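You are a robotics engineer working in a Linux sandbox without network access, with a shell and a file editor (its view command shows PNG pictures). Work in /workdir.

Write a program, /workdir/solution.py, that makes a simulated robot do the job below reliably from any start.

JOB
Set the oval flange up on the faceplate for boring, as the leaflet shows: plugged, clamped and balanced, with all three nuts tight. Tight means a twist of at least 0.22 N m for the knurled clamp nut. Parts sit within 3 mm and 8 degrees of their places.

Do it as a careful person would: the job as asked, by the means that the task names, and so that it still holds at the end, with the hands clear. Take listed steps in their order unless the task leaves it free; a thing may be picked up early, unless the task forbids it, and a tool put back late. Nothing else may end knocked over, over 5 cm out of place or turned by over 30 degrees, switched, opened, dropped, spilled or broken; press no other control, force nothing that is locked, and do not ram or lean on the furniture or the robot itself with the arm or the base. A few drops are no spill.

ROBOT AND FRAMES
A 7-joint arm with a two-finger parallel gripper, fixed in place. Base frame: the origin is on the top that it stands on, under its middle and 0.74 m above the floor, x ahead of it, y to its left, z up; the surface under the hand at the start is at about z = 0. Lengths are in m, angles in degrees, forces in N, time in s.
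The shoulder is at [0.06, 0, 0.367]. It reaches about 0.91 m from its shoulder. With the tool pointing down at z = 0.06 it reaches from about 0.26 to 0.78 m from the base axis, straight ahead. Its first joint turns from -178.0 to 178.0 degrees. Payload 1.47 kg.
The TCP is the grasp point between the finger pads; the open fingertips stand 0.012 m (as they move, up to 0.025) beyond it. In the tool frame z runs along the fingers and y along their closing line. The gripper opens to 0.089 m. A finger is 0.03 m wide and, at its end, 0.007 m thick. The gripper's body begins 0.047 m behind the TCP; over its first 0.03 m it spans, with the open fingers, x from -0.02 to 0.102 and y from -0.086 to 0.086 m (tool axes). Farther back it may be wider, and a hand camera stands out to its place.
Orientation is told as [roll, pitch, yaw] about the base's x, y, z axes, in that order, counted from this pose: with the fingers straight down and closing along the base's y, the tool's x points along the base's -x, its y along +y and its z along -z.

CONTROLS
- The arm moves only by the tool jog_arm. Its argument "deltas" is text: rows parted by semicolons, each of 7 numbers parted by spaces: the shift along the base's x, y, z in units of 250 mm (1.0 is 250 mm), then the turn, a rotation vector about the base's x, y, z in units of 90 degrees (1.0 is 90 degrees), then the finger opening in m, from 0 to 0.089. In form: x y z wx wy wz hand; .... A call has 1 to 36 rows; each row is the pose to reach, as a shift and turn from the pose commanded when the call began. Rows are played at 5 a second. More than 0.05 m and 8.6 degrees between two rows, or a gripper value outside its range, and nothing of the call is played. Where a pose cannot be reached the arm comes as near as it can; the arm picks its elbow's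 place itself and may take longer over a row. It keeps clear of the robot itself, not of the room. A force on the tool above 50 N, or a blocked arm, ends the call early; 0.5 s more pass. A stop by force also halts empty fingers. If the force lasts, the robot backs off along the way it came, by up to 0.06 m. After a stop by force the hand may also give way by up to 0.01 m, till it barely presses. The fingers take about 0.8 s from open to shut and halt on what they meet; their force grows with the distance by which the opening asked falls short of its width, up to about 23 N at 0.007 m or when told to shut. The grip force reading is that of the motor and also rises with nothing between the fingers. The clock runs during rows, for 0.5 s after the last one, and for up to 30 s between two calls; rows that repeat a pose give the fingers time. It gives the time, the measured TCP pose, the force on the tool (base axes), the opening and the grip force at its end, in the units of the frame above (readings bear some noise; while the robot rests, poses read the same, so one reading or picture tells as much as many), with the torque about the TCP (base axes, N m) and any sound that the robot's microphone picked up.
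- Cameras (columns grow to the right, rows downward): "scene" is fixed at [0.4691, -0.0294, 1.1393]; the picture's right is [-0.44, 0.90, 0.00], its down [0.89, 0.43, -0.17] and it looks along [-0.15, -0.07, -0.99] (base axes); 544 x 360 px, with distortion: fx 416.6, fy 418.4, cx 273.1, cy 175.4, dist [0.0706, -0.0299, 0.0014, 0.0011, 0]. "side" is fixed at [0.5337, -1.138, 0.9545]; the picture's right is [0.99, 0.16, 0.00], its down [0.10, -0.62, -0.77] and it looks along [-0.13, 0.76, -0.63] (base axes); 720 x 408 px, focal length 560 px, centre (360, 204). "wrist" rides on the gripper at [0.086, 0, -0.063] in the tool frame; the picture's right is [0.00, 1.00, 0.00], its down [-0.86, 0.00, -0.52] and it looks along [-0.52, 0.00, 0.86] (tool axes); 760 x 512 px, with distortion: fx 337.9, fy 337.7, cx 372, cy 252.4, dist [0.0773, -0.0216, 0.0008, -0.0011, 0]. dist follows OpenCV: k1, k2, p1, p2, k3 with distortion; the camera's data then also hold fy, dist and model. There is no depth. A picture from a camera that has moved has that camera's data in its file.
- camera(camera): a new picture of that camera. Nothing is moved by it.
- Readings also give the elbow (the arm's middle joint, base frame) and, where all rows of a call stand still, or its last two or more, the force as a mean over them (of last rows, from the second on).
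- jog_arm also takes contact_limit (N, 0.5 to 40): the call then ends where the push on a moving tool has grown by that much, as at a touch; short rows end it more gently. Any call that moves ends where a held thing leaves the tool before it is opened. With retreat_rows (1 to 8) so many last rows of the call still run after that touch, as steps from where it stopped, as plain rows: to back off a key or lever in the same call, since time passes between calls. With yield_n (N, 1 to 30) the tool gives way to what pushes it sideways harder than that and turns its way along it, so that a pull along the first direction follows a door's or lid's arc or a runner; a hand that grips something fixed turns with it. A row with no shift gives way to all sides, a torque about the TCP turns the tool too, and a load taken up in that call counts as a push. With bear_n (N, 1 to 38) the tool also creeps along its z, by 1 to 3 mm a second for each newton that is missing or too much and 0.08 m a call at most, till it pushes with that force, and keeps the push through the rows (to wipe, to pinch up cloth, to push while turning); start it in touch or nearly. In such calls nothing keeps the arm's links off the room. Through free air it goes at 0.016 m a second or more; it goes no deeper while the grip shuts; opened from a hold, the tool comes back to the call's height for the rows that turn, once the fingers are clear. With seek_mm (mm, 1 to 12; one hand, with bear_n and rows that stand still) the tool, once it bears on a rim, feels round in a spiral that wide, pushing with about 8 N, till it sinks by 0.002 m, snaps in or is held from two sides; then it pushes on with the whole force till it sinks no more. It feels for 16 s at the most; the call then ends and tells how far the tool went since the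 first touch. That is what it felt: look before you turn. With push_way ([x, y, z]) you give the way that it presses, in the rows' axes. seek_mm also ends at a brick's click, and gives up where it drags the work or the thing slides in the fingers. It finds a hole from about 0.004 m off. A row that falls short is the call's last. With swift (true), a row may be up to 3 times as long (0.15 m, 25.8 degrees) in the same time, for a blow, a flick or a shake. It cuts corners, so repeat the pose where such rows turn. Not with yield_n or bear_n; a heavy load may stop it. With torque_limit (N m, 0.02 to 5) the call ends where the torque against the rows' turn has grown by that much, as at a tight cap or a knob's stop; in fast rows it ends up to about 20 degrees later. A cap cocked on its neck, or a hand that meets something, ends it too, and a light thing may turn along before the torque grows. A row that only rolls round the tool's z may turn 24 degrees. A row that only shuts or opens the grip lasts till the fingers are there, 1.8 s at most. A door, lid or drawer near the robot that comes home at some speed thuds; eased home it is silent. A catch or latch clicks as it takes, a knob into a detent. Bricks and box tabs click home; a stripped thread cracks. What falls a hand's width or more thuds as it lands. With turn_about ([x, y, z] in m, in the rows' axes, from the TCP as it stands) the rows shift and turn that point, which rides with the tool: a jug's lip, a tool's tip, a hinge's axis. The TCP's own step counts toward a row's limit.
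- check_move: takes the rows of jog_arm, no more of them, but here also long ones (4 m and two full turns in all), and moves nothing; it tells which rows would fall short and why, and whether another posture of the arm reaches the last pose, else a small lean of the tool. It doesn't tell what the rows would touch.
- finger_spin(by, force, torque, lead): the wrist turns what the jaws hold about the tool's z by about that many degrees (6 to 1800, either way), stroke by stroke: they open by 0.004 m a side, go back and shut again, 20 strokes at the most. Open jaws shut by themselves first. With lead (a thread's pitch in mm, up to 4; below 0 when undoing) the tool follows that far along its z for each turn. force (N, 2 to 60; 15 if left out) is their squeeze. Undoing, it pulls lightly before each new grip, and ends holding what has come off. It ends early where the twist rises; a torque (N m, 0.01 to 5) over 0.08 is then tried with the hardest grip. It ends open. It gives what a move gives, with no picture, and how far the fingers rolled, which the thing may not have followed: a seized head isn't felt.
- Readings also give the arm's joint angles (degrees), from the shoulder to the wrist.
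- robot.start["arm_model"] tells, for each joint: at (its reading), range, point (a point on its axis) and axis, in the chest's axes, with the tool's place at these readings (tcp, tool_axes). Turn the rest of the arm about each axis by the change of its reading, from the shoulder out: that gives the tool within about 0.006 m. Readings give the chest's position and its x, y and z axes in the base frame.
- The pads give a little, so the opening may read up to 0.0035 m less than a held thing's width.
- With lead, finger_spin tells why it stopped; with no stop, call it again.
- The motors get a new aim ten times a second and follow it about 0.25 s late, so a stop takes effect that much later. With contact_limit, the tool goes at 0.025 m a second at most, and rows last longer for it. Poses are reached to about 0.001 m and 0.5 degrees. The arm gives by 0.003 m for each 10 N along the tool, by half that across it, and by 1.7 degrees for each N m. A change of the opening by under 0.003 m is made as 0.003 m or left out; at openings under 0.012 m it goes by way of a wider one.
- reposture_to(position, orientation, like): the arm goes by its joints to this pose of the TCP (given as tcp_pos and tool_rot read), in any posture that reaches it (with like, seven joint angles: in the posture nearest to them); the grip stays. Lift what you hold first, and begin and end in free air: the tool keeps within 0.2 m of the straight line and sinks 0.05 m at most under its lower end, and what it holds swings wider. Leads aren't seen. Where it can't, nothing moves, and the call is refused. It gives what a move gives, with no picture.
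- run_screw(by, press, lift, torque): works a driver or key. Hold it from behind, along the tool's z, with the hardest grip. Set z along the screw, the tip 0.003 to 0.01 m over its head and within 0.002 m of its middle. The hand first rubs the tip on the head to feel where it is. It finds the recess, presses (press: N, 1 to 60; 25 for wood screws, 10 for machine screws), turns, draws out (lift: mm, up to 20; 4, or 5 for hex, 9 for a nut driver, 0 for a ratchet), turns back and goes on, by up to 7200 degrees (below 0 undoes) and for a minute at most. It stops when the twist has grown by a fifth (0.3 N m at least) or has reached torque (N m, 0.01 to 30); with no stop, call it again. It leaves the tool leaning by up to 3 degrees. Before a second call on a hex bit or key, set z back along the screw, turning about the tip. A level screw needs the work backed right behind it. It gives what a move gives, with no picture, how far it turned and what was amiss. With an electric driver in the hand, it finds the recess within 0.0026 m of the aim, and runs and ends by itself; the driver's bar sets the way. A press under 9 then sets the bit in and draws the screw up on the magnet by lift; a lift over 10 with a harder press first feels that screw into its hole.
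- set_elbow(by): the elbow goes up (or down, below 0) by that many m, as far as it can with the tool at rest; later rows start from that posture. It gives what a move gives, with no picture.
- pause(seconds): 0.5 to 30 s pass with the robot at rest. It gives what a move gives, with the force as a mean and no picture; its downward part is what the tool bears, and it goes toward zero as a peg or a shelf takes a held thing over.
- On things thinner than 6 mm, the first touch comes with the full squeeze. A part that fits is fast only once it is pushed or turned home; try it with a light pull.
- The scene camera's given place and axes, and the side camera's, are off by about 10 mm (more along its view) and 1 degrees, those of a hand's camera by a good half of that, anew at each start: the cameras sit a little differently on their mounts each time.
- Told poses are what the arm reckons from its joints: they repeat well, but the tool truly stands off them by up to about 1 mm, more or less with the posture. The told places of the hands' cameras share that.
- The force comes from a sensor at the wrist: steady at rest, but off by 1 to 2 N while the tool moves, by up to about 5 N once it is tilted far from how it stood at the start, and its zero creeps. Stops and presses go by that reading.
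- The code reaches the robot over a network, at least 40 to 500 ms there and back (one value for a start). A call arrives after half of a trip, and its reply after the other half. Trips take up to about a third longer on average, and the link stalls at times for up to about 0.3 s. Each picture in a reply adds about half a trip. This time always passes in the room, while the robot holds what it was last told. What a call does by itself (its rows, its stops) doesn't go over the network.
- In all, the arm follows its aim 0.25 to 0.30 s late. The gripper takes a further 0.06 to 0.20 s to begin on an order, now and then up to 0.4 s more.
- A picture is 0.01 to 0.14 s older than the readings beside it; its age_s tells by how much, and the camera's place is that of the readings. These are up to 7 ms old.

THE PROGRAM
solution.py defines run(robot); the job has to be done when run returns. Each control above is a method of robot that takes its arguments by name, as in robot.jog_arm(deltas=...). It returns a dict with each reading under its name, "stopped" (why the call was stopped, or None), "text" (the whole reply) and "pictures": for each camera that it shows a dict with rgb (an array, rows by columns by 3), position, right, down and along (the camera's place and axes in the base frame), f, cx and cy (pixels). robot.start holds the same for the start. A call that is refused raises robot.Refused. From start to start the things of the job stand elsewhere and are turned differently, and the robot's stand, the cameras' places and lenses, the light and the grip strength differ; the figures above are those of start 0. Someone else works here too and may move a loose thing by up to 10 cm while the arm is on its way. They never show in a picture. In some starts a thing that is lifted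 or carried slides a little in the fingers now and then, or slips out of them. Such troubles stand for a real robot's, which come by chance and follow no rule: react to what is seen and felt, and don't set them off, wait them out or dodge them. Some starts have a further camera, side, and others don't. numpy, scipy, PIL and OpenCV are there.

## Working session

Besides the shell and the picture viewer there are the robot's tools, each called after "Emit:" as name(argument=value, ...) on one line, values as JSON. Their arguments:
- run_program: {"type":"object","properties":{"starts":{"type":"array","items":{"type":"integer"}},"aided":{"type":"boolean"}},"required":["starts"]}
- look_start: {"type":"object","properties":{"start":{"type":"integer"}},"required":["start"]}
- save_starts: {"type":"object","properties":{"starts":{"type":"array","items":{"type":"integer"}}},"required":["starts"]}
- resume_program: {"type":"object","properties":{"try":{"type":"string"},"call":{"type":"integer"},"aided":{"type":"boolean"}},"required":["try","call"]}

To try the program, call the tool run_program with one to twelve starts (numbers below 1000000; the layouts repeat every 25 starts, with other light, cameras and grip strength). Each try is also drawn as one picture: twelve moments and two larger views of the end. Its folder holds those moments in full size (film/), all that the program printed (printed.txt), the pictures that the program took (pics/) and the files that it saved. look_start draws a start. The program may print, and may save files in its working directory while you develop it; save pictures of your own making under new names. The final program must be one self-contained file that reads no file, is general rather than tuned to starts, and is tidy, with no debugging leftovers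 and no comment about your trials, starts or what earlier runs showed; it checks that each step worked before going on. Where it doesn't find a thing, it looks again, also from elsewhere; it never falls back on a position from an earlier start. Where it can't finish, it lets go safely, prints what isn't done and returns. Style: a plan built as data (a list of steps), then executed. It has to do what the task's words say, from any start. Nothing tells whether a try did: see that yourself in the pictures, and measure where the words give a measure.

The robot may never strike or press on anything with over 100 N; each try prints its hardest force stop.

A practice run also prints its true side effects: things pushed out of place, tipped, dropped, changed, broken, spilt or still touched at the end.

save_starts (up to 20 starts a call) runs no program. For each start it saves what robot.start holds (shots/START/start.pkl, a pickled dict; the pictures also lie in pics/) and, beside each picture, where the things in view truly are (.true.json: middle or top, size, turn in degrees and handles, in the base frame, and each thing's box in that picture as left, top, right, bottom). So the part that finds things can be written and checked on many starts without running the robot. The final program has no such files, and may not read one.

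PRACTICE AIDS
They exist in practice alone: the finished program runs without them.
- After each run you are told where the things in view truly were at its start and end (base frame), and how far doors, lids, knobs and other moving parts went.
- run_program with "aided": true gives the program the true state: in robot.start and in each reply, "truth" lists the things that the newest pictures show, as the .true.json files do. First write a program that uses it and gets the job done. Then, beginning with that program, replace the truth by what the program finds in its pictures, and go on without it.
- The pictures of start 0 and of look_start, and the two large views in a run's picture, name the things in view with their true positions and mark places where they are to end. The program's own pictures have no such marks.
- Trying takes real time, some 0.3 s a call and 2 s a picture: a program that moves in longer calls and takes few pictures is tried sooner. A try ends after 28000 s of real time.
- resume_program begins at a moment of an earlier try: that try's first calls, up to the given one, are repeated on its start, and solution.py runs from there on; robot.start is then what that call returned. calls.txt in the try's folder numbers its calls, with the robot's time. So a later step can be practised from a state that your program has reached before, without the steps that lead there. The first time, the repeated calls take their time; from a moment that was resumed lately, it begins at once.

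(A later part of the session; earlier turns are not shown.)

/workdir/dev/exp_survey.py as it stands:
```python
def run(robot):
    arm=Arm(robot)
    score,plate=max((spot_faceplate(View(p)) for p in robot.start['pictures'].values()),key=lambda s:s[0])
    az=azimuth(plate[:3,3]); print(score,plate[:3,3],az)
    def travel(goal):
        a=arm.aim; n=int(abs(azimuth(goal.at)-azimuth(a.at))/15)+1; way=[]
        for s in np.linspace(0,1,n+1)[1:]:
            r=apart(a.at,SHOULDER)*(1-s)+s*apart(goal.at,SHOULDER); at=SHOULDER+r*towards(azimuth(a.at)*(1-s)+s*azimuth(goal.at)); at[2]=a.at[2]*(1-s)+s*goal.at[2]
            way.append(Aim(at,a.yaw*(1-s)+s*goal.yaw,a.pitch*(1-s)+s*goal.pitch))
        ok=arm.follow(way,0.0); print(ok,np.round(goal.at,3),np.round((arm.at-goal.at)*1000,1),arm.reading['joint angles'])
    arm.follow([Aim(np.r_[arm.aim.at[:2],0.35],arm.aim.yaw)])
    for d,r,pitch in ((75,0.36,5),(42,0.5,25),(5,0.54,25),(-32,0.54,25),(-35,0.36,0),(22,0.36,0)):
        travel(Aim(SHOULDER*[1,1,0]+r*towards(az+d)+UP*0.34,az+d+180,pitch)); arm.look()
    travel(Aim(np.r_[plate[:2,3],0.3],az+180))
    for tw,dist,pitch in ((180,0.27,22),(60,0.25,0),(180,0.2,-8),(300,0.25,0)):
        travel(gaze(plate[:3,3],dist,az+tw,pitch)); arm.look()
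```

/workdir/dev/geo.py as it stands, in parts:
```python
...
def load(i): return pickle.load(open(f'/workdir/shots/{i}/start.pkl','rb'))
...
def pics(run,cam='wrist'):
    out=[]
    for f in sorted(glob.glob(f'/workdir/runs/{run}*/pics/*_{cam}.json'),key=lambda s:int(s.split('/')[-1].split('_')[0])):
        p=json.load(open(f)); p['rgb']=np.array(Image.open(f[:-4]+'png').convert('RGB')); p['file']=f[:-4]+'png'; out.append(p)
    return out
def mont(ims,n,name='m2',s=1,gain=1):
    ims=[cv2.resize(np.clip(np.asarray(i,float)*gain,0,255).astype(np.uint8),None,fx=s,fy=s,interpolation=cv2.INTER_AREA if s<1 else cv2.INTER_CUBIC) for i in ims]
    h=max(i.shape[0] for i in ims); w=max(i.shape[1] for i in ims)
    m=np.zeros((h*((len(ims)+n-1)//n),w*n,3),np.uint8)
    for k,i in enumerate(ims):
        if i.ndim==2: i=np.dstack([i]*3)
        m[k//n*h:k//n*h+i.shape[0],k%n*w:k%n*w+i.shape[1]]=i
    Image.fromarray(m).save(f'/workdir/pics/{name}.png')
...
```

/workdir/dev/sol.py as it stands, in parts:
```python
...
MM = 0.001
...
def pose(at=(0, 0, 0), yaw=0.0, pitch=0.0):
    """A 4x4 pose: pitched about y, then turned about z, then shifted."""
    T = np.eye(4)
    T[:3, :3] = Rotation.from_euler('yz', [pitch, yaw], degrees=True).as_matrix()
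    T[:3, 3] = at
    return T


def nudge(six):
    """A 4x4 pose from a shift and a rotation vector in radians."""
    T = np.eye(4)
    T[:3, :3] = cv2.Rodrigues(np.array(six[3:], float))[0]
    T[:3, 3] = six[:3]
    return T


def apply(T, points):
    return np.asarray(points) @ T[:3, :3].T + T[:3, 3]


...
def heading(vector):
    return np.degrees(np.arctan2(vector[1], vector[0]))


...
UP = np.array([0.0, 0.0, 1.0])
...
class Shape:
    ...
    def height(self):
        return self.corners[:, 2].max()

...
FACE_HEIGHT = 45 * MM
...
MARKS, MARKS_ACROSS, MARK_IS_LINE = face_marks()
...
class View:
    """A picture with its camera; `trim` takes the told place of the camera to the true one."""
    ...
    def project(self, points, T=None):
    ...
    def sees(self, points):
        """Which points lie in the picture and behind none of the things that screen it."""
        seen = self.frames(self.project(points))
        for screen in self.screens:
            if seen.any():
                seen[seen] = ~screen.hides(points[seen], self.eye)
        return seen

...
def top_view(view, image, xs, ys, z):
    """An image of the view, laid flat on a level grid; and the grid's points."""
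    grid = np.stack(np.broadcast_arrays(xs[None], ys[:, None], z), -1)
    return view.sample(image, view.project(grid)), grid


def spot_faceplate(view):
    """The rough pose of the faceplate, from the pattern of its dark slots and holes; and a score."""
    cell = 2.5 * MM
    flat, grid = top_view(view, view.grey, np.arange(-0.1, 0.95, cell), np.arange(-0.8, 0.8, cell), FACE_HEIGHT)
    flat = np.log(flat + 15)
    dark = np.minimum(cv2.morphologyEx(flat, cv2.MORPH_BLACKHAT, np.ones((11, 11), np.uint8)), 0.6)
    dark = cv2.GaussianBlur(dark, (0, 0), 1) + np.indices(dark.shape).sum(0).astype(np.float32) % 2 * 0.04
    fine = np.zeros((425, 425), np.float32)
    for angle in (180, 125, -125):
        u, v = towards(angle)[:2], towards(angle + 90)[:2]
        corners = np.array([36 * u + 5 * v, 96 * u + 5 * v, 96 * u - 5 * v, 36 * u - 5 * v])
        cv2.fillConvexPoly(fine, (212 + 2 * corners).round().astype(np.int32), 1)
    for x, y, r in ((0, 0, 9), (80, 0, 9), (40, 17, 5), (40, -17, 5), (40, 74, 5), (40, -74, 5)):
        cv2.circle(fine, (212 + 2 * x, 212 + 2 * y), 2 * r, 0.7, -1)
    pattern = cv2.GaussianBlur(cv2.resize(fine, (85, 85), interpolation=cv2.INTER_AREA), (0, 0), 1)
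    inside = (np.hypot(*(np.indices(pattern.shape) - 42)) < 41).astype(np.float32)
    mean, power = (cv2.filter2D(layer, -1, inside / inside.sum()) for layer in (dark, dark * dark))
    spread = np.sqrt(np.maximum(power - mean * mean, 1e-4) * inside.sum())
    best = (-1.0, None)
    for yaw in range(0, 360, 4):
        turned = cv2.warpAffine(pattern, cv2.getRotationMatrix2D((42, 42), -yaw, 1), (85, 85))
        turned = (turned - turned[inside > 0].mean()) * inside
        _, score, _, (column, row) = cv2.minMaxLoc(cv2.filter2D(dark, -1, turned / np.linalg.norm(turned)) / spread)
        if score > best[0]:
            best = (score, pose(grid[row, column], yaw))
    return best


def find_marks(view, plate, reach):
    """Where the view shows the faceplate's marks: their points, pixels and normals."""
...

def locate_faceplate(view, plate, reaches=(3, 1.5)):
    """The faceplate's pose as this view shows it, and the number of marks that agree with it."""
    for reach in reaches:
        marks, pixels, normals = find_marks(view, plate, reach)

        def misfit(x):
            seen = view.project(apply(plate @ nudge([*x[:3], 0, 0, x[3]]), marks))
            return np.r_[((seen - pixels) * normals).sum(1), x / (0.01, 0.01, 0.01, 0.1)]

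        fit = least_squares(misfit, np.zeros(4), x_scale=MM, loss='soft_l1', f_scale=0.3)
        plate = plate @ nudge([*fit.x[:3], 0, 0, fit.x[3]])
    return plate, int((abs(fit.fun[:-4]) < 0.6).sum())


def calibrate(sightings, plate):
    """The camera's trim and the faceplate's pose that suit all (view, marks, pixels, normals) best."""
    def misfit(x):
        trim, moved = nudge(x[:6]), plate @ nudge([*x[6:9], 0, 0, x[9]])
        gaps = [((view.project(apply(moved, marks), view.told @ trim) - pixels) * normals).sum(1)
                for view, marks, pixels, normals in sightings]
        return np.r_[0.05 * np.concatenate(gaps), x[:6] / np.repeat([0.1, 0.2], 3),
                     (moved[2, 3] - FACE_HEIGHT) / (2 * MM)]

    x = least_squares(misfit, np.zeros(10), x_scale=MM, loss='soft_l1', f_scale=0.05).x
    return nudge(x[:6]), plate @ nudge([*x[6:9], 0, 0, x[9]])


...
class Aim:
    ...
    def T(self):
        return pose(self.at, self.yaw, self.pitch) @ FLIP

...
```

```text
True [0.417 0.047 0.34 ] [ 0.  -0.1  0. ] [37.3, -24.6, -26.4, 136.1, -11.5, 66.4, 10.2]
True [ 0.388 -0.085  0.3  ] [ 0.6 -0.2 -0.4] [23.9, -29.3, -35.2, 144.1, -18.4, 62.0, 15.9]
True [ 0.346 -0.074  0.224] [ 0.7 -0.2  0.5] [4.3, -45.1, -31.0, 176.3, -42.1, 27.8, 26.4]
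True [ 0.374 -0.099  0.209] [-0.2  0.  -0.4] [-6.0, -16.3, -11.9, 155.1, -4.9, 40.8, 121.0]
True [ 0.402 -0.089  0.163] [ 0.6  0.6 -0.4] [7.5, 1.1, -22.0, 145.2, 0.9, 41.8, -0.6]
True [ 0.382 -0.067  0.209] [0.5 0.3 0.1] [21.8, -19.0, -34.8, 154.6, -15.9, 42.1, -105.0]

start 32: the program ran to its end; ended at 47 s after 23 calls; force stops 0; side effects: none; picture: runs/007_start32/film.png
truly, at the start (base frame, m): oval flange middle [0.441, 0.113, 0.014], turned -47.0 degrees; locating bush middle [0.338, -0.061, 0.011], turned -66.0 degrees; rest button middle [0.347, -0.113, 0.011], turned -51.0 degrees; red locating plug middle [0.43, 0.273, 0.021], turned 101.0 degrees; heel post middle [0.358, 0.219, 0.021], turned -160.0 degrees; blue strap clamp middle [0.303, 0.257, 0.005], turned -120.0 degrees; locating bush middle [0.428, 0.044, 0.011], turned 148.0 degrees; rest button middle [0.564, 0.015, 0.011], turned 44.0 degrees; red locating plug middle [0.352, 0.146, 0.021], turned 32.0 degrees; heel post middle [0.34, 0.308, 0.01], turned 150.0 degrees; blue strap clamp middle [0.412, 0.368, 0.005], turned 107.0 degrees; large balance weight middle [0.445, -0.286, 0.007], turned 153.0 degrees; small balance weight middle [0.674, -0.404, 0.007], turned 49.0 degrees; thick clamp washer middle [0.701, -0.167, 0.023], turned -79.0 degrees; thick clamp washer middle [0.71, -0.214, 0.023], turned -79.0 degrees; thick clamp washer middle [0.72, -0.261, 0.023], turned -79.0 degrees
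truly, at the end (base frame, m): oval flange middle [0.441, 0.113, 0.014], turned -47.0 degrees; locating bush middle [0.338, -0.061, 0.011], turned -66.0 degrees; rest button middle [0.347, -0.113, 0.011], turned -51.0 degrees; red locating plug middle [0.43, 0.273, 0.021], turned 101.0 degrees; heel post middle [0.358, 0.219, 0.021], turned -160.0 degrees; blue strap clamp middle [0.303, 0.257, 0.005], turned -120.0 degrees; locating bush middle [0.428, 0.044, 0.011], turned 148.0 degrees; rest button middle [0.564, 0.015, 0.011], turned 44.0 degrees; red locating plug middle [0.352, 0.146, 0.021], turned 32.0 degrees; heel post middle [0.34, 0.308, 0.01], turned 150.0 degrees; blue strap clamp middle [0.412, 0.368, 0.005], turned 107.0 degrees; large balance weight middle [0.445, -0.286, 0.007], turned 153.0 degrees; small balance weight middle [0.674, -0.404, 0.007], turned 49.0 degrees; thick clamp washer middle [0.701, -0.167, 0.023], turned -79.0 degrees; thick clamp washer middle [0.71, -0.214, 0.023], turned -79.0 degrees; thick clamp washer middle [0.72, -0.261, 0.023], turned -79.0 degrees
0.9011893272399902 [ 0.4725 -0.08    0.045 ] -10.9756551728146
True [0.218 0.324 0.34 ] [-0.1 -0.4  0.1] [29.0, -30.3, 30.5, 140.2, 17.6, 62.7, -15.2]
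True [0.488 0.258 0.34 ] [-0.9  1.3  0.6] [8.3, -10.6, 22.5, 134.5, 7.8, 30.7, -5.5]
True [ 0.597 -0.056  0.34 ] [-0.4 -0.3 -0.1] [-10.8, -2.3, 4.7, 126.8, 0.4, 30.6, -0.4]
True [ 0.455 -0.368  0.34 ] [0.4 0.  0.5] [-28.5, -2.4, -14.3, 126.9, -1.1, 30.3, 0.8]
True [ 0.31  -0.259  0.34 ] [0.2 0.4 0.6] [-33.5, -22.3, -11.0, 136.3, -4.6, 65.6, 4.0]
True [0.413 0.069 0.34 ] [-0.1  1.2  0.2] [-3.5, -22.4, 13.1, 136.2, 5.5, 65.7, -4.6]
True [ 0.473 -0.08   0.3  ] [-0.   1.4 -0.2] [-14.7, -7.7, 3.6, 130.1, 0.9, 57.6, -0.6]
True [ 0.431 -0.072  0.224] [-0.   0.3 -0. ] [-13.3, -18.9, 3.1, 164.0, 2.9, 12.9, -2.1]
True [ 0.46  -0.094  0.209] [ 0.4  0.3 -0.8] [-40.5, -0.4, 27.2, 138.8, 0.4, 41.6, 117.5]
True [ 0.487 -0.083  0.163] [0.3 0.4 0.4] [-46.4, 17.1, 36.0, 127.6, -13.5, 47.3, 10.0]
True [ 0.466 -0.062  0.209] [0.2 0.5 0.1] [-55.3, -0.6, 46.7, 138.8, 0.8, 41.8, -118.3]

start 33: the program ran to its end; ended at 40 s after 22 calls; force stops 0; side effects: none; picture: runs/007_start33/film.png
truly, at the start (base frame, m): oval flange middle [0.263, 0.394, 0.014], turned 19.0 degrees; locating bush middle [0.139, 0.444, 0.011], turned -118.0 degrees; rest button middle [0.165, 0.385, 0.011], turned -29.0 degrees; red locating plug middle [-0.041, 0.446, 0.021], turned 178.0 degrees; heel post middle [0.335, 0.158, 0.021], turned 68.0 degrees; blue strap clamp middle [0.041, 0.406, 0.005], turned 19.0 degrees; locating bush middle [0.105, 0.35, 0.011], turned -174.0 degrees; rest button middle [0.282, 0.146, 0.011], turned -13.0 degrees; red locating plug middle [0.116, 0.5, 0.021], turned 32.0 degrees; heel post middle [0.388, 0.396, 0.021], turned 86.0 degrees; blue strap clamp middle [-0.128, 0.273, 0.005], turned 44.0 degrees; large balance weight middle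 [0.532, 0.115, 0.007], turned 67.0 degrees; small balance weight middle [0.62, 0.114, 0.007], turned 113.0 degrees; thick clamp washer middle [0.507, 0.361, 0.023], turned -5.0 degrees; thick clamp washer middle [0.555, 0.357, 0.023], turned -5.0 degrees; thick clamp washer middle [0.602, 0.352, 0.023], turned -5.0 degrees
truly, at the end (base frame, m): oval flange middle [0.263, 0.394, 0.014], turned 19.0 degrees; locating bush middle [0.139, 0.444, 0.011], turned -118.0 degrees; rest button middle [0.165, 0.385, 0.011], turned -29.0 degrees; red locating plug middle [-0.041, 0.446, 0.021], turned 178.0 degrees; heel post middle [0.335, 0.158, 0.021], turned 68.0 degrees; blue strap clamp middle [0.041, 0.406, 0.005], turned 19.0 degrees; locating bush middle [0.105, 0.35, 0.011], turned -174.0 degrees; rest button middle [0.282, 0.146, 0.011], turned -13.0 degrees; red locating plug middle [0.116, 0.5, 0.021], turned 32.0 degrees; heel post middle [0.388, 0.396, 0.021], turned 86.0 degrees; blue strap clamp middle [-0.128, 0.273, 0.005], turned 44.0 degrees; large balance weight middle [0.532, 0.115, 0.007], turned 67.0 degrees; small balance weight middle [0.62, 0.114, 0.007], turned 113.0 degrees; thick clamp washer middle [0.507, 0.361, 0.023], turned -5.0 degrees; thick clamp washer middle [0.555, 0.357, 0.023], turned -5.0 degrees; thick clamp washer middle [0.602, 0.352, 0.023], turned -5.0 degrees
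0.8666282296180725 [0.3825 0.28   0.045 ] 40.96507248386667
True [-0.098  0.324  0.34 ] [-0.4  0.1 -0.6] [130.8, -26.4, -13.0, 140.7, -7.2, 60.3, 6.2]
True [0.121 0.496 0.34 ] [ 0.7  0.1 -0.2] [112.3, -11.1, -29.0, 134.6, -9.9, 30.4, 7.2]
True [0.435 0.388 0.34 ] [ 0.7 -0.2  0.4] [92.6, -3.2, -46.4, 126.7, -3.6, 30.6, 2.2]
True [0.593 0.084 0.34 ] [ 0.1  0.2 -0.2] [77.4, -5.9, -67.7, 126.6, -9.8, 30.9, 6.9]
True [0.418 0.037 0.34 ] [ 0.3 -0.1 -0.1] [60.5, -33.7, -46.2, 135.5, -25.3, 70.5, 22.3]
True [0.224 0.321 0.34 ] [ 0.7 -0.1 -0.4] [93.3, -24.3, -26.9, 135.8, -11.5, 66.8, 10.1]
True [0.383 0.28  0.3  ] [-1.2  0.6  0.1] [82.1, -8.3, -39.5, 128.6, -6.4, 58.0, 5.2]
True [0.35  0.252 0.224] [-0.1  0.5 -0. ] [70.4, -19.7, -35.8, 160.9, -33.6, 15.6, 24.2]
True [0.386 0.261 0.209] [ 0.6 -0.2  0.1] [58.3, 0.9, -19.7, 137.3, 0.4, 42.0, 117.4]
True [0.393 0.29  0.163] [ 0.5  0.3 -0. ] [53.8, 15.4, -13.1, 126.2, 4.7, 46.8, -3.6]
True [0.365 0.286 0.209] [0.2 0.8 0.1] [46.0, 0.6, -2.7, 137.6, -0.2, 41.6, -117.4]

start 34: the program ran to its end; ended at 43 s after 23 calls; force stops 0; side effects: none; picture: runs/007_start34/film.png
truly, at the start (base frame, m): oval flange middle [0.396, 0.08, 0.014], turned -52.0 degrees; locating bush middle [0.512, 0.046, 0.011], turned -46.0 degrees; rest button middle [0.384, -0.079, 0.011], turned 5.0 degrees; red locating plug middle [0.208, 0.131, 0.021], turned 36.0 degrees; heel post middle [0.532, -0.009, 0.021], turned -2.0 degrees; blue strap clamp middle [0.347, 0.161, 0.005], turned -43.0 degrees; locating bush middle [0.34, 0.236, 0.011], turned -175.0 degrees; rest button middle [0.372, -0.222, 0.011], turned 6.0 degrees; red locating plug middle [0.299, 0.118, 0.021], turned 147.0 degrees; heel post middle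 [0.585, -0.037, 0.021], turned 76.0 degrees; blue strap clamp middle [0.479, 0.162, 0.005], turned 93.0 degrees; large balance weight middle [0.616, -0.137, 0.007], turned 39.0 degrees; small balance weight middle [0.772, -0.37, 0.007], turned 156.0 degrees; thick clamp washer middle [0.535, -0.312, 0.023], turned -22.0 degrees; thick clamp washer middle [0.579, -0.33, 0.023], turned -22.0 degrees; thick clamp washer middle [0.624, -0.347, 0.023], turned -22.0 degrees
truly, at the end (base frame, m): oval flange middle [0.396, 0.08, 0.014], turned -52.0 degrees; locating bush middle [0.512, 0.046, 0.011], turned -46.0 degrees; rest button middle [0.384, -0.079, 0.011], turned 5.0 degrees; red locating plug middle [0.208, 0.131, 0.021], turned 36.0 degrees; heel post middle [0.532, -0.009, 0.021], turned -2.0 degrees; blue strap clamp middle [0.347, 0.161, 0.005], turned -43.0 degrees; locating bush middle [0.34, 0.236, 0.011], turned -175.0 degrees; rest button middle [0.372, -0.222, 0.011], turned 6.0 degrees; red locating plug middle [0.299, 0.118, 0.021], turned 147.0 degrees; heel post middle [0.585, -0.037, 0.021], turned 76.0 degrees; blue strap clamp middle [0.479, 0.162, 0.005], turned 93.0 degrees; large balance weight middle [0.616, -0.137, 0.007], turned 39.0 degrees; small balance weight middle [0.772, -0.37, 0.007], turned 156.0 degrees; thick clamp washer middle [0.535, -0.312, 0.023], turned -22.0 degrees; thick clamp washer middle [0.579, -0.33, 0.023], turned -22.0 degrees; thick clamp washer middle [0.624, -0.347, 0.023], turned -22.0 degrees
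0.911678671836853 [ 0.485 -0.17   0.045] -21.801409486353354
True [0.276 0.288 0.34 ] [-0.4  0.1  0.3] [22.2, -29.4, 27.2, 140.4, 15.4, 61.9, -12.8]
True [0.529 0.173 0.34 ] [ 0.  -0.1  0.1] [2.2, -10.2, 17.7, 134.6, 6.0, 30.3, -4.6]
True [ 0.577 -0.156  0.34 ] [-0.2 -0.7 -0.2] [-16.5, -2.2, -0.4, 126.6, -0.1, 30.8, 0.1]
True [ 0.379 -0.436  0.34 ] [-1.  -0.3  0.8] [-34.3, -2.5, -19.5, 126.8, -1.8, 30.6, 1.2]
True [ 0.257 -0.301  0.34 ] [-0.1  0.5 -0.4] [-39.5, -22.8, -15.2, 136.5, -6.7, 65.7, 5.9]
True [0.42  0.001 0.34 ] [-0.4 -1.1 -0.3] [-9.6, -22.2, 8.4, 136.5, 3.7, 65.4, -3.4]
True [ 0.485 -0.17   0.3  ] [0.1 0.1 0.2] [-20.1, -0.6, -1.6, 122.2, -0.3, 58.4, 0.3]
True [ 0.445 -0.154  0.224] [0.7 0.3 0.9] [-20.4, -11.0, -1.5, 156.8, -1.1, 12.0, 0.9]
True [ 0.47  -0.182  0.209] [-0.4  0.2 -0.3] [-33.5, 6.0, 9.7, 131.1, -1.4, 43.0, 119.0]
True [ 0.498 -0.175  0.163] [ 0.1 -0.4 -0.1] [-43.9, 21.4, 23.0, 119.0, -10.6, 49.7, 7.4]
True [ 0.482 -0.151  0.209] [-0.4  0.1  0.1] [-61.5, 7.7, 42.1, 131.3, -7.7, 43.0, -112.2]

start 35: the program ran to its end; ended at 46 s after 24 calls; force stops 0; side effects: none; picture: runs/007_start35/film.png
truly, at the start (base frame, m): oval flange middle [0.29, 0.398, 0.014], turned 161.0 degrees; locating bush middle [0.04, 0.58, 0.011], turned -159.0 degrees; rest button middle [0.395, 0.416, 0.011], turned 22.0 degrees; red locating plug middle [-0.019, 0.492, 0.021], turned -59.0 degrees; heel post middle [0.463, 0.4, 0.021], turned -90.0 degrees; blue strap clamp middle [0.098, 0.514, 0.005], turned 109.0 degrees; locating bush middle [0.003, 0.306, 0.011], turned -174.0 degrees; rest button middle [0.329, 0.159, 0.011], turned 168.0 degrees; red locating plug middle [0.076, 0.419, 0.021], turned 106.0 degrees; heel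 post middle [0.18, 0.373, 0.021], turned -162.0 degrees; blue strap clamp middle [-0.031, 0.386, 0.005], turned 56.0 degrees; large balance weight middle [0.562, 0.403, 0.007], turned -10.0 degrees; small balance weight middle [0.691, 0.158, 0.007], turned 159.0 degrees; thick clamp washer middle [0.629, 0.283, 0.023], turned 14.0 degrees; thick clamp washer middle [0.675, 0.295, 0.023], turned 14.0 degrees; thick clamp washer middle [0.722, 0.307, 0.023], turned 14.0 degrees
truly, at the end (base frame, m): oval flange middle [0.29, 0.398, 0.014], turned 161.0 degrees; locating bush middle [0.04, 0.58, 0.011], turned -159.0 degrees; rest button middle [0.395, 0.416, 0.011], turned 22.0 degrees; red locating plug middle [-0.019, 0.492, 0.021], turned -59.0 degrees; heel post middle [0.463, 0.4, 0.021], turned -90.0 degrees; blue strap clamp middle [0.098, 0.514, 0.005], turned 109.0 degrees; locating bush middle [0.003, 0.306, 0.011], turned -174.0 degrees; rest button middle [0.329, 0.159, 0.011], turned 168.0 degrees; red locating plug middle [0.076, 0.419, 0.021], turned 106.0 degrees; heel post middle [0.18, 0.373, 0.021], turned -162.0 degrees; blue strap clamp middle [-0.031, 0.386, 0.005], turned 56.0 degrees; large balance weight middle [0.562, 0.403, 0.007], turned -10.0 degrees; small balance weight middle [0.691, 0.158, 0.007], turned 159.0 degrees; thick clamp washer middle [0.629, 0.283, 0.023], turned 14.0 degrees; thick clamp washer middle [0.675, 0.295, 0.023], turned 14.0 degrees; thick clamp washer middle [0.722, 0.307, 0.023], turned 14.0 degrees
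0.9069541692733765 [0.4275 0.285  0.045 ] 37.79394299861443
True [-0.079  0.332  0.34 ] [-0.3 -0.2  0.2] [62.5, -36.4, 42.6, 139.4, 27.3, 66.3, -23.5]
True [0.149 0.492 0.34 ] [0.2 0.5 0. ] [39.9, -12.3, 39.0, 134.2, 15.3, 31.4, -11.4]
True [0.456 0.367 0.34 ] [ 0.  -0.5  0.3] [18.7, -2.5, 23.8, 126.7, 2.6, 30.7, -1.8]
True [0.597 0.055 0.34 ] [ 0.1 -0.2 -0.5] [0.5, -2.3, 5.3, 126.9, 0.3, 30.4, -0.3]
True [0.42  0.018 0.34 ] [-0.7 -0.8 -0.2] [-0.7, -22.1, 2.9, 136.7, 1.4, 65.1, -1.3]
True [0.241 0.311 0.34 ] [ 0.9 -0.3  0.3] [29.1, -24.8, 26.9, 136.1, 12.1, 66.5, -10.8]
True [0.428 0.285 0.3  ] [-0.6  0.1 -0.1] [16.3, 0.6, 21.7, 121.0, -0.4, 58.3, 0.5]
True [0.394 0.259 0.224] [-0.3  0.6  0.6] [19.9, -10.1, 20.1, 155.3, 12.3, 12.2, -9.1]
True [0.43  0.266 0.209] [-0.9  0.5  0.4] [2.2, 8.3, 33.9, 129.7, -6.6, 43.4, 123.1]
True [0.439 0.294 0.163] [-0.7  0.2  0.3] [-7.4, 30.3, 48.7, 116.4, -27.4, 54.4, 19.5]
True [0.41  0.292 0.209] [-0.5 -0.4  0.5] [-36.0, 35.6, 81.1, 126.7, -43.6, 56.1, -86.5]

start 36: the program ran to its end; ended at 40 s after 22 calls; force stops 0; side effects: none; picture: runs/007_start36/film.png
truly, at the start (base frame, m): oval flange middle [0.438, 0.146, 0.014], turned 109.0 degrees; locating bush middle [0.178, 0.038, 0.019], turned -22.0 degrees; rest button middle [0.384, -0.12, 0.011], turned -5.0 degrees; red locating plug middle [0.549, 0.002, 0.021], turned -163.0 degrees; heel post middle [0.293, 0.262, 0.021], turned -130.0 degrees; blue strap clamp middle [0.493, 0.245, 0.005], turned 54.0 degrees; locating bush middle [0.359, -0.072, 0.011], turned -56.0 degrees; rest button middle [0.4, -0.221, 0.011], turned -81.0 degrees; red locating plug middle [0.503, 0.061, 0.021], turned 28.0 degrees; heel post middle [0.482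, -0.004, 0.021], turned -31.0 degrees; blue strap clamp middle [0.398, 0.271, 0.005], turned 63.0 degrees; large balance weight middle [0.695, -0.137, 0.007], turned 55.0 degrees; small balance weight middle [0.788, -0.258, 0.007], turned 124.0 degrees; thick clamp washer middle [0.67, -0.294, 0.023], turned -51.0 degrees; thick clamp washer middle [0.7, -0.332, 0.023], turned -51.0 degrees; thick clamp washer middle [0.73, -0.369, 0.023], turned -51.0 degrees
truly, at the end (base frame, m): oval flange middle [0.438, 0.146, 0.014], turned 109.0 degrees; locating bush middle [0.178, 0.038, 0.019], turned -22.0 degrees; rest button middle [0.384, -0.12, 0.011], turned -5.0 degrees; red locating plug middle [0.549, 0.002, 0.021], turned -163.0 degrees; heel post middle [0.293, 0.262, 0.021], turned -130.0 degrees; blue strap clamp middle [0.493, 0.245, 0.005], turned 54.0 degrees; locating bush middle [0.359, -0.072, 0.011], turned -56.0 degrees; rest button middle [0.4, -0.221, 0.011], turned -81.0 degrees; red locating plug middle [0.503, 0.061, 0.021], turned 28.0 degrees; heel post middle [0.482, -0.004, 0.021], turned -31.0 degrees; blue strap clamp middle [0.398, 0.271, 0.005], turned 63.0 degrees; large balance weight middle [0.695, -0.137, 0.007], turned 55.0 degrees; small balance weight middle [0.788, -0.258, 0.007], turned 124.0 degrees; thick clamp washer middle [0.67, -0.294, 0.023], turned -51.0 degrees; thick clamp washer middle [0.7, -0.332, 0.023], turned -51.0 degrees; thick clamp washer middle [0.73, -0.369, 0.023], turned -51.0 degrees
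0.9056162238121033 [ 0.5125 -0.13    0.045 ] -16.028978306278372
True [0.246 0.308 0.34 ] [0.2 0.1 0.1] [32.5, -28.1, 23.4, 140.3, 12.5, 61.5, -10.7]
True [0.51  0.219 0.34 ] [ 0.5  0.1 -0.2] [13.0, -9.9, 12.8, 134.7, 4.6, 30.0, -3.3]
True [ 0.59  -0.103  0.34 ] [ 0.7 -0.4  0. ] [-6.2, -2.1, -4.8, 126.5, 0.3, 30.8, -0.4]
True [ 0.421 -0.401  0.34 ] [-0.1  0.1  0.1] [-24.7, -2.5, -23.3, 126.7, -1.4, 30.7, 0.9]
True [ 0.286 -0.28   0.34 ] [-0.7  0.3 -0.6] [-27.8, -23.5, -20.7, 136.4, -8.9, 66.0, 7.7]
True [0.418 0.037 0.34 ] [-0.3  0.3 -0.5] [1.5, -21.7, 4.2, 136.2, 1.4, 65.6, -1.4]
True [ 0.513 -0.13   0.3  ] [0.1 1.1 0.4] [-9.4, 1.7, -6.5, 119.5, 0.2, 58.7, -0.1]
True [ 0.471 -0.118  0.224] [0.3 0.1 0.1] [-10.0, -8.5, -6.6, 154.3, -2.7, 12.1, 1.9]
True [ 0.499 -0.143  0.209] [-0.   0.1 -0.3] [-18.9, 8.1, 0.8, 128.3, -0.1, 43.7, 117.8]
True [ 0.526 -0.134  0.163] [-0.1  0.2  0.2] [-30.3, 22.6, 15.1, 115.8, -7.3, 50.7, 5.0]
True [ 0.508 -0.112  0.209] [0.1 0.4 0.3] [-44.6, 9.5, 31.0, 128.1, -6.9, 44.1, -112.9]
```

```bash
cd /workdir
cd dev; python3 - <<'EOF'
import re
s=open('src/b_view.py').read()
a=s.index('def locate_faceplate'); b=s.index('def calibrate')
s=s[:a]+'''def locate_faceplate(view, plate, reaches=(3, 1.5), lean=1e-4):
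    """The faceplate's pose as this view shows it, and the number of marks that agree with it."""
    for reach in reaches:
        marks, pixels, normals = find_marks(view, plate, reach)

        def misfit(x):
            seen = view.project(apply(plate @ nudge(x), marks))
            return np.r_[((seen - pixels) * normals).sum(1), x / (0.01, 0.01, 0.01, lean, lean, 0.1)]

        fit = least_squares(misfit, np.zeros(6), x_scale=MM, loss='soft_l1', f_scale=0.3, ftol=1e-3)
        plate = plate @ nudge(fit.x)
    return plate, int((abs(fit.fun[:-6]) < 0.6).sum())


'''+s[b:]
s=s.replace('''def spot_faceplate(view):
    """The rough pose of the faceplate, from the pattern of its dark slots and holes; and a score."""
    cell = 2.5 * MM
    flat, grid = top_view(view, view.grey, np.arange(-0.1, 0.95, cell), np.arange(-0.8, 0.8, cell), FACE_HEIGHT)
''','''def spot_faceplate(view, near=(0.35, 0.0), reach=0.7):
    """A score and the rough pose of the faceplate, from the pattern of its dark slots and holes."""
    span = np.arange(-reach, reach, 2.5 * MM)
    flat, grid = top_view(view, view.grey, near[0] + span, near[1] + span, FACE_HEIGHT)
''')
s=s.replace('''    dark = cv2.GaussianBlur(dark, (0, 0), 1) + np.indices(dark.shape).sum(0).astype(np.float32) % 2 * 0.04
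''','''    dark = cv2.GaussianBlur(dark, (0, 0), 1)
''').replace("np.sqrt(np.maximum(power - mean * mean, 1e-4) * inside.sum())","np.sqrt((abs(power - mean * mean) + 4e-4) * inside.sum())")
a=s.index('def calibrate')
s=s[:a]+'''def calibrate(views, plate):
    """The camera's trim and the faceplate's pose that suit all views best; None if too few show it."""
    sightings = []
    for view in views:
        if view.sees(apply(plate, MARKS) + UP * MM).mean() > 0.6:
            score, rough = spot_faceplate(view, plate[:2, 3], 0.17)
            seen, count = locate_faceplate(view, rough, (8, 4, 2), lean=0.03)
            if score > 0.55 and count > 110:
                sightings.append((view, *find_marks(view, seen, 1.5)))
    if len(sightings) < 4:
        return None

    def misfit(x):
        trim, moved = nudge(x[:6]), plate @ nudge([*x[6:9], 0, 0, x[9]])
        gaps = [((view.project(apply(moved, marks), view.told @ trim) - pixels) * normals).sum(1)
                for view, marks, pixels, normals in sightings]
        return np.r_[0.05 * np.concatenate(gaps), x[:6] / np.repeat([0.1, 0.2], 3),
                     (moved[2, 3] - FACE_HEIGHT) / (0.7 * MM)]

    x = least_squares(misfit, np.zeros(10), x_scale=MM).x
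    x = least_squares(misfit, x, x_scale=MM, loss='soft_l1', f_scale=0.05).x
    return nudge(x[:6]), plate @ nudge([*x[6:9], 0, 0, x[9]])


'''
open('src/b_view.py','w').write(s)
EOF
cat src/*.py > sol.py; cat > t4.py <<'EOF'
import time,pickle
from sol import *
import geo
np.set_printoptions(suppress=True,precision=2,linewidth=200)
PL=pickle.load(open('plates.pkl','rb')); out={}
for i in range(25,37):
    t=time.time(); V=[View(p) for p in geo.pics(f'007_start{i}')[1:]]
    c,yaw=PL[i%25]; trim,plate=calibrate(V,pose(c,yaw+2)); e=[]
    for v in V:
        v.T=v.told@trim; T,n=locate_faceplate(v,plate)
        if n>100: e.append(np.linalg.norm(T[:3,3]-plate[:3,3])*1000)
    out[i]=(trim,plate)
    print(i,trim[:3,3]*1000,np.degrees(cv2.Rodrigues(trim[:3,:3])[0].ravel()),plate[:3,3]*1000,round(heading(plate[:,0]),2),np.array(e).round(1),round(time.time()-t,1))
pickle.dump(out,open('cals.pkl','wb'))
print(geo.load(29)['joint angles'],geo.load(29)['tcp_pos'])
EOF
python3 t4.py
```

```text
25 [ 0.78 -1.91 -7.08] [-0.03 -0.15  0.13] [405.83 -88.81  45.01] -45.02 [0.3 0.3 0.5 0.4 0.3 0.2 0.  0.1 0.1] 2.6
26 [ 1.44 -2.87  1.21] [-0.36  0.23 -0.16] [ 512.25 -123.4    45.53] -45.06 [0.5 0.3 0.4 0.6 1.  0.2 0.3 0.2 0.1 0.4] 2.5
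27 [  1.     3.51 -13.84] [ 0.11 -0.16 -0.03] [ 477.2  -158.78   45.02] -44.95 [0.6 0.3 0.2 0.2 0.3 0.5 0.1 0.2 0.5 0.3] 2.5
28 [-1.56 -3.95  0.71] [ 0.38 -0.39 -0.42] [ 512.3  -124.2    44.99] -45.07 [1.7 0.6 0.7 0.6 0.9 0.7 0.4 0.1 0.5 0.4] 2.5
29 [ 1.77 -4.58 -5.58] [-0.09  0.08  0.2 ] [406.69 -88.95  45.1 ] -45.05 [0.4 0.4 0.5 0.8 0.7 0.4 0.3 0.5 0.1] 2.5
30 [-15.76   9.91 -13.38] [ 0.14  0.77 -1.41] [ 233.52 -293.65   45.01] -88.11 [1.6 0.8 0.7 0.8 0.8] 2.5
31 [-6.6  -3.81  1.98] [-0.04  0.25 -0.13] [406.35 -88.52  45.05] -45.05 [0.6 0.7 0.5 0.5 0.3 0.2 0.1 0.3 0.1] 2.5
32 [ 6.45  3.82 14.53] [ 0.37  0.06 -0.56] [477.19 -87.91  45.  ] -44.88 [0.2 0.4 0.6 0.3 0.4 0.5 0.3 0.1 0.1 0.2] 2.5
33 [1.12 0.54 8.03] [-0.21 -0.45  0.29] [400.93 275.2   45.97] -0.0 [0.7 0.2 0.8 0.8 0.5 0.2 0.4 0.1 0.7 0.2] 2.4
34 [ 1.54 -3.11 -3.38] [-0.24  0.01  0.06] [ 477.71 -159.7    45.04] -44.98 [0.2 0.5 0.3 0.2 0.2 0.4 0.2 0.2 0.2 0.5] 2.4
35 [  3.58   0.36 -19.81] [ 0.01 -0.74  0.52] [450.56 274.43  45.18] -0.03 [0.7 0.9 0.8 0.2 0.2 0.8 0.4 0.6 0.8 0.9] 2.5
36 [ 1.66  1.44 -7.3 ] [-0.5   0.39  0.23] [ 513.42 -123.41   45.34] -45.05 [0.7 0.8 0.8 0.3 0.7 0.1 0.6 0.2 0.4 0.3] 2.4
[-73.7, -57.1, 46.1, 133.6, 37.2, 92.6, 137.8] [0.3719, -0.0162, 0.3873]
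```

```bash
cd /workdir; ls; ls dev dev/src runs; cat dev/build.sh
```

```text
dev
pics
runs
shots
solution.py
start0
dev:
base.py
build.sh
cal0.pkl
cal0.py
cal1.pkl
cal1.py
cals.pkl
col.py
exp_survey.py
geo.py
plates.pkl
prof.py
sol.py
spots.pkl
src
t1.py
t2.py
t3.py
t4.py

dev/src:
a_shapes.py
b_view.py
c_hand.py
d_arm.py

runs:
002_start3
003_start0
004_start0
006_start0
007_start25
007_start26
007_start27
007_start28
007_start29
007_start30
007_start31
007_start32
007_start33
007_start34
007_start35
007_start36
#!/bin/bash
cd /workdir/dev; cat src/*.py > sol.py
if [ -n "$1" ]; then cat sol.py "$@" > ../solution.py; else cp sol.py ../solution.py; fi
```

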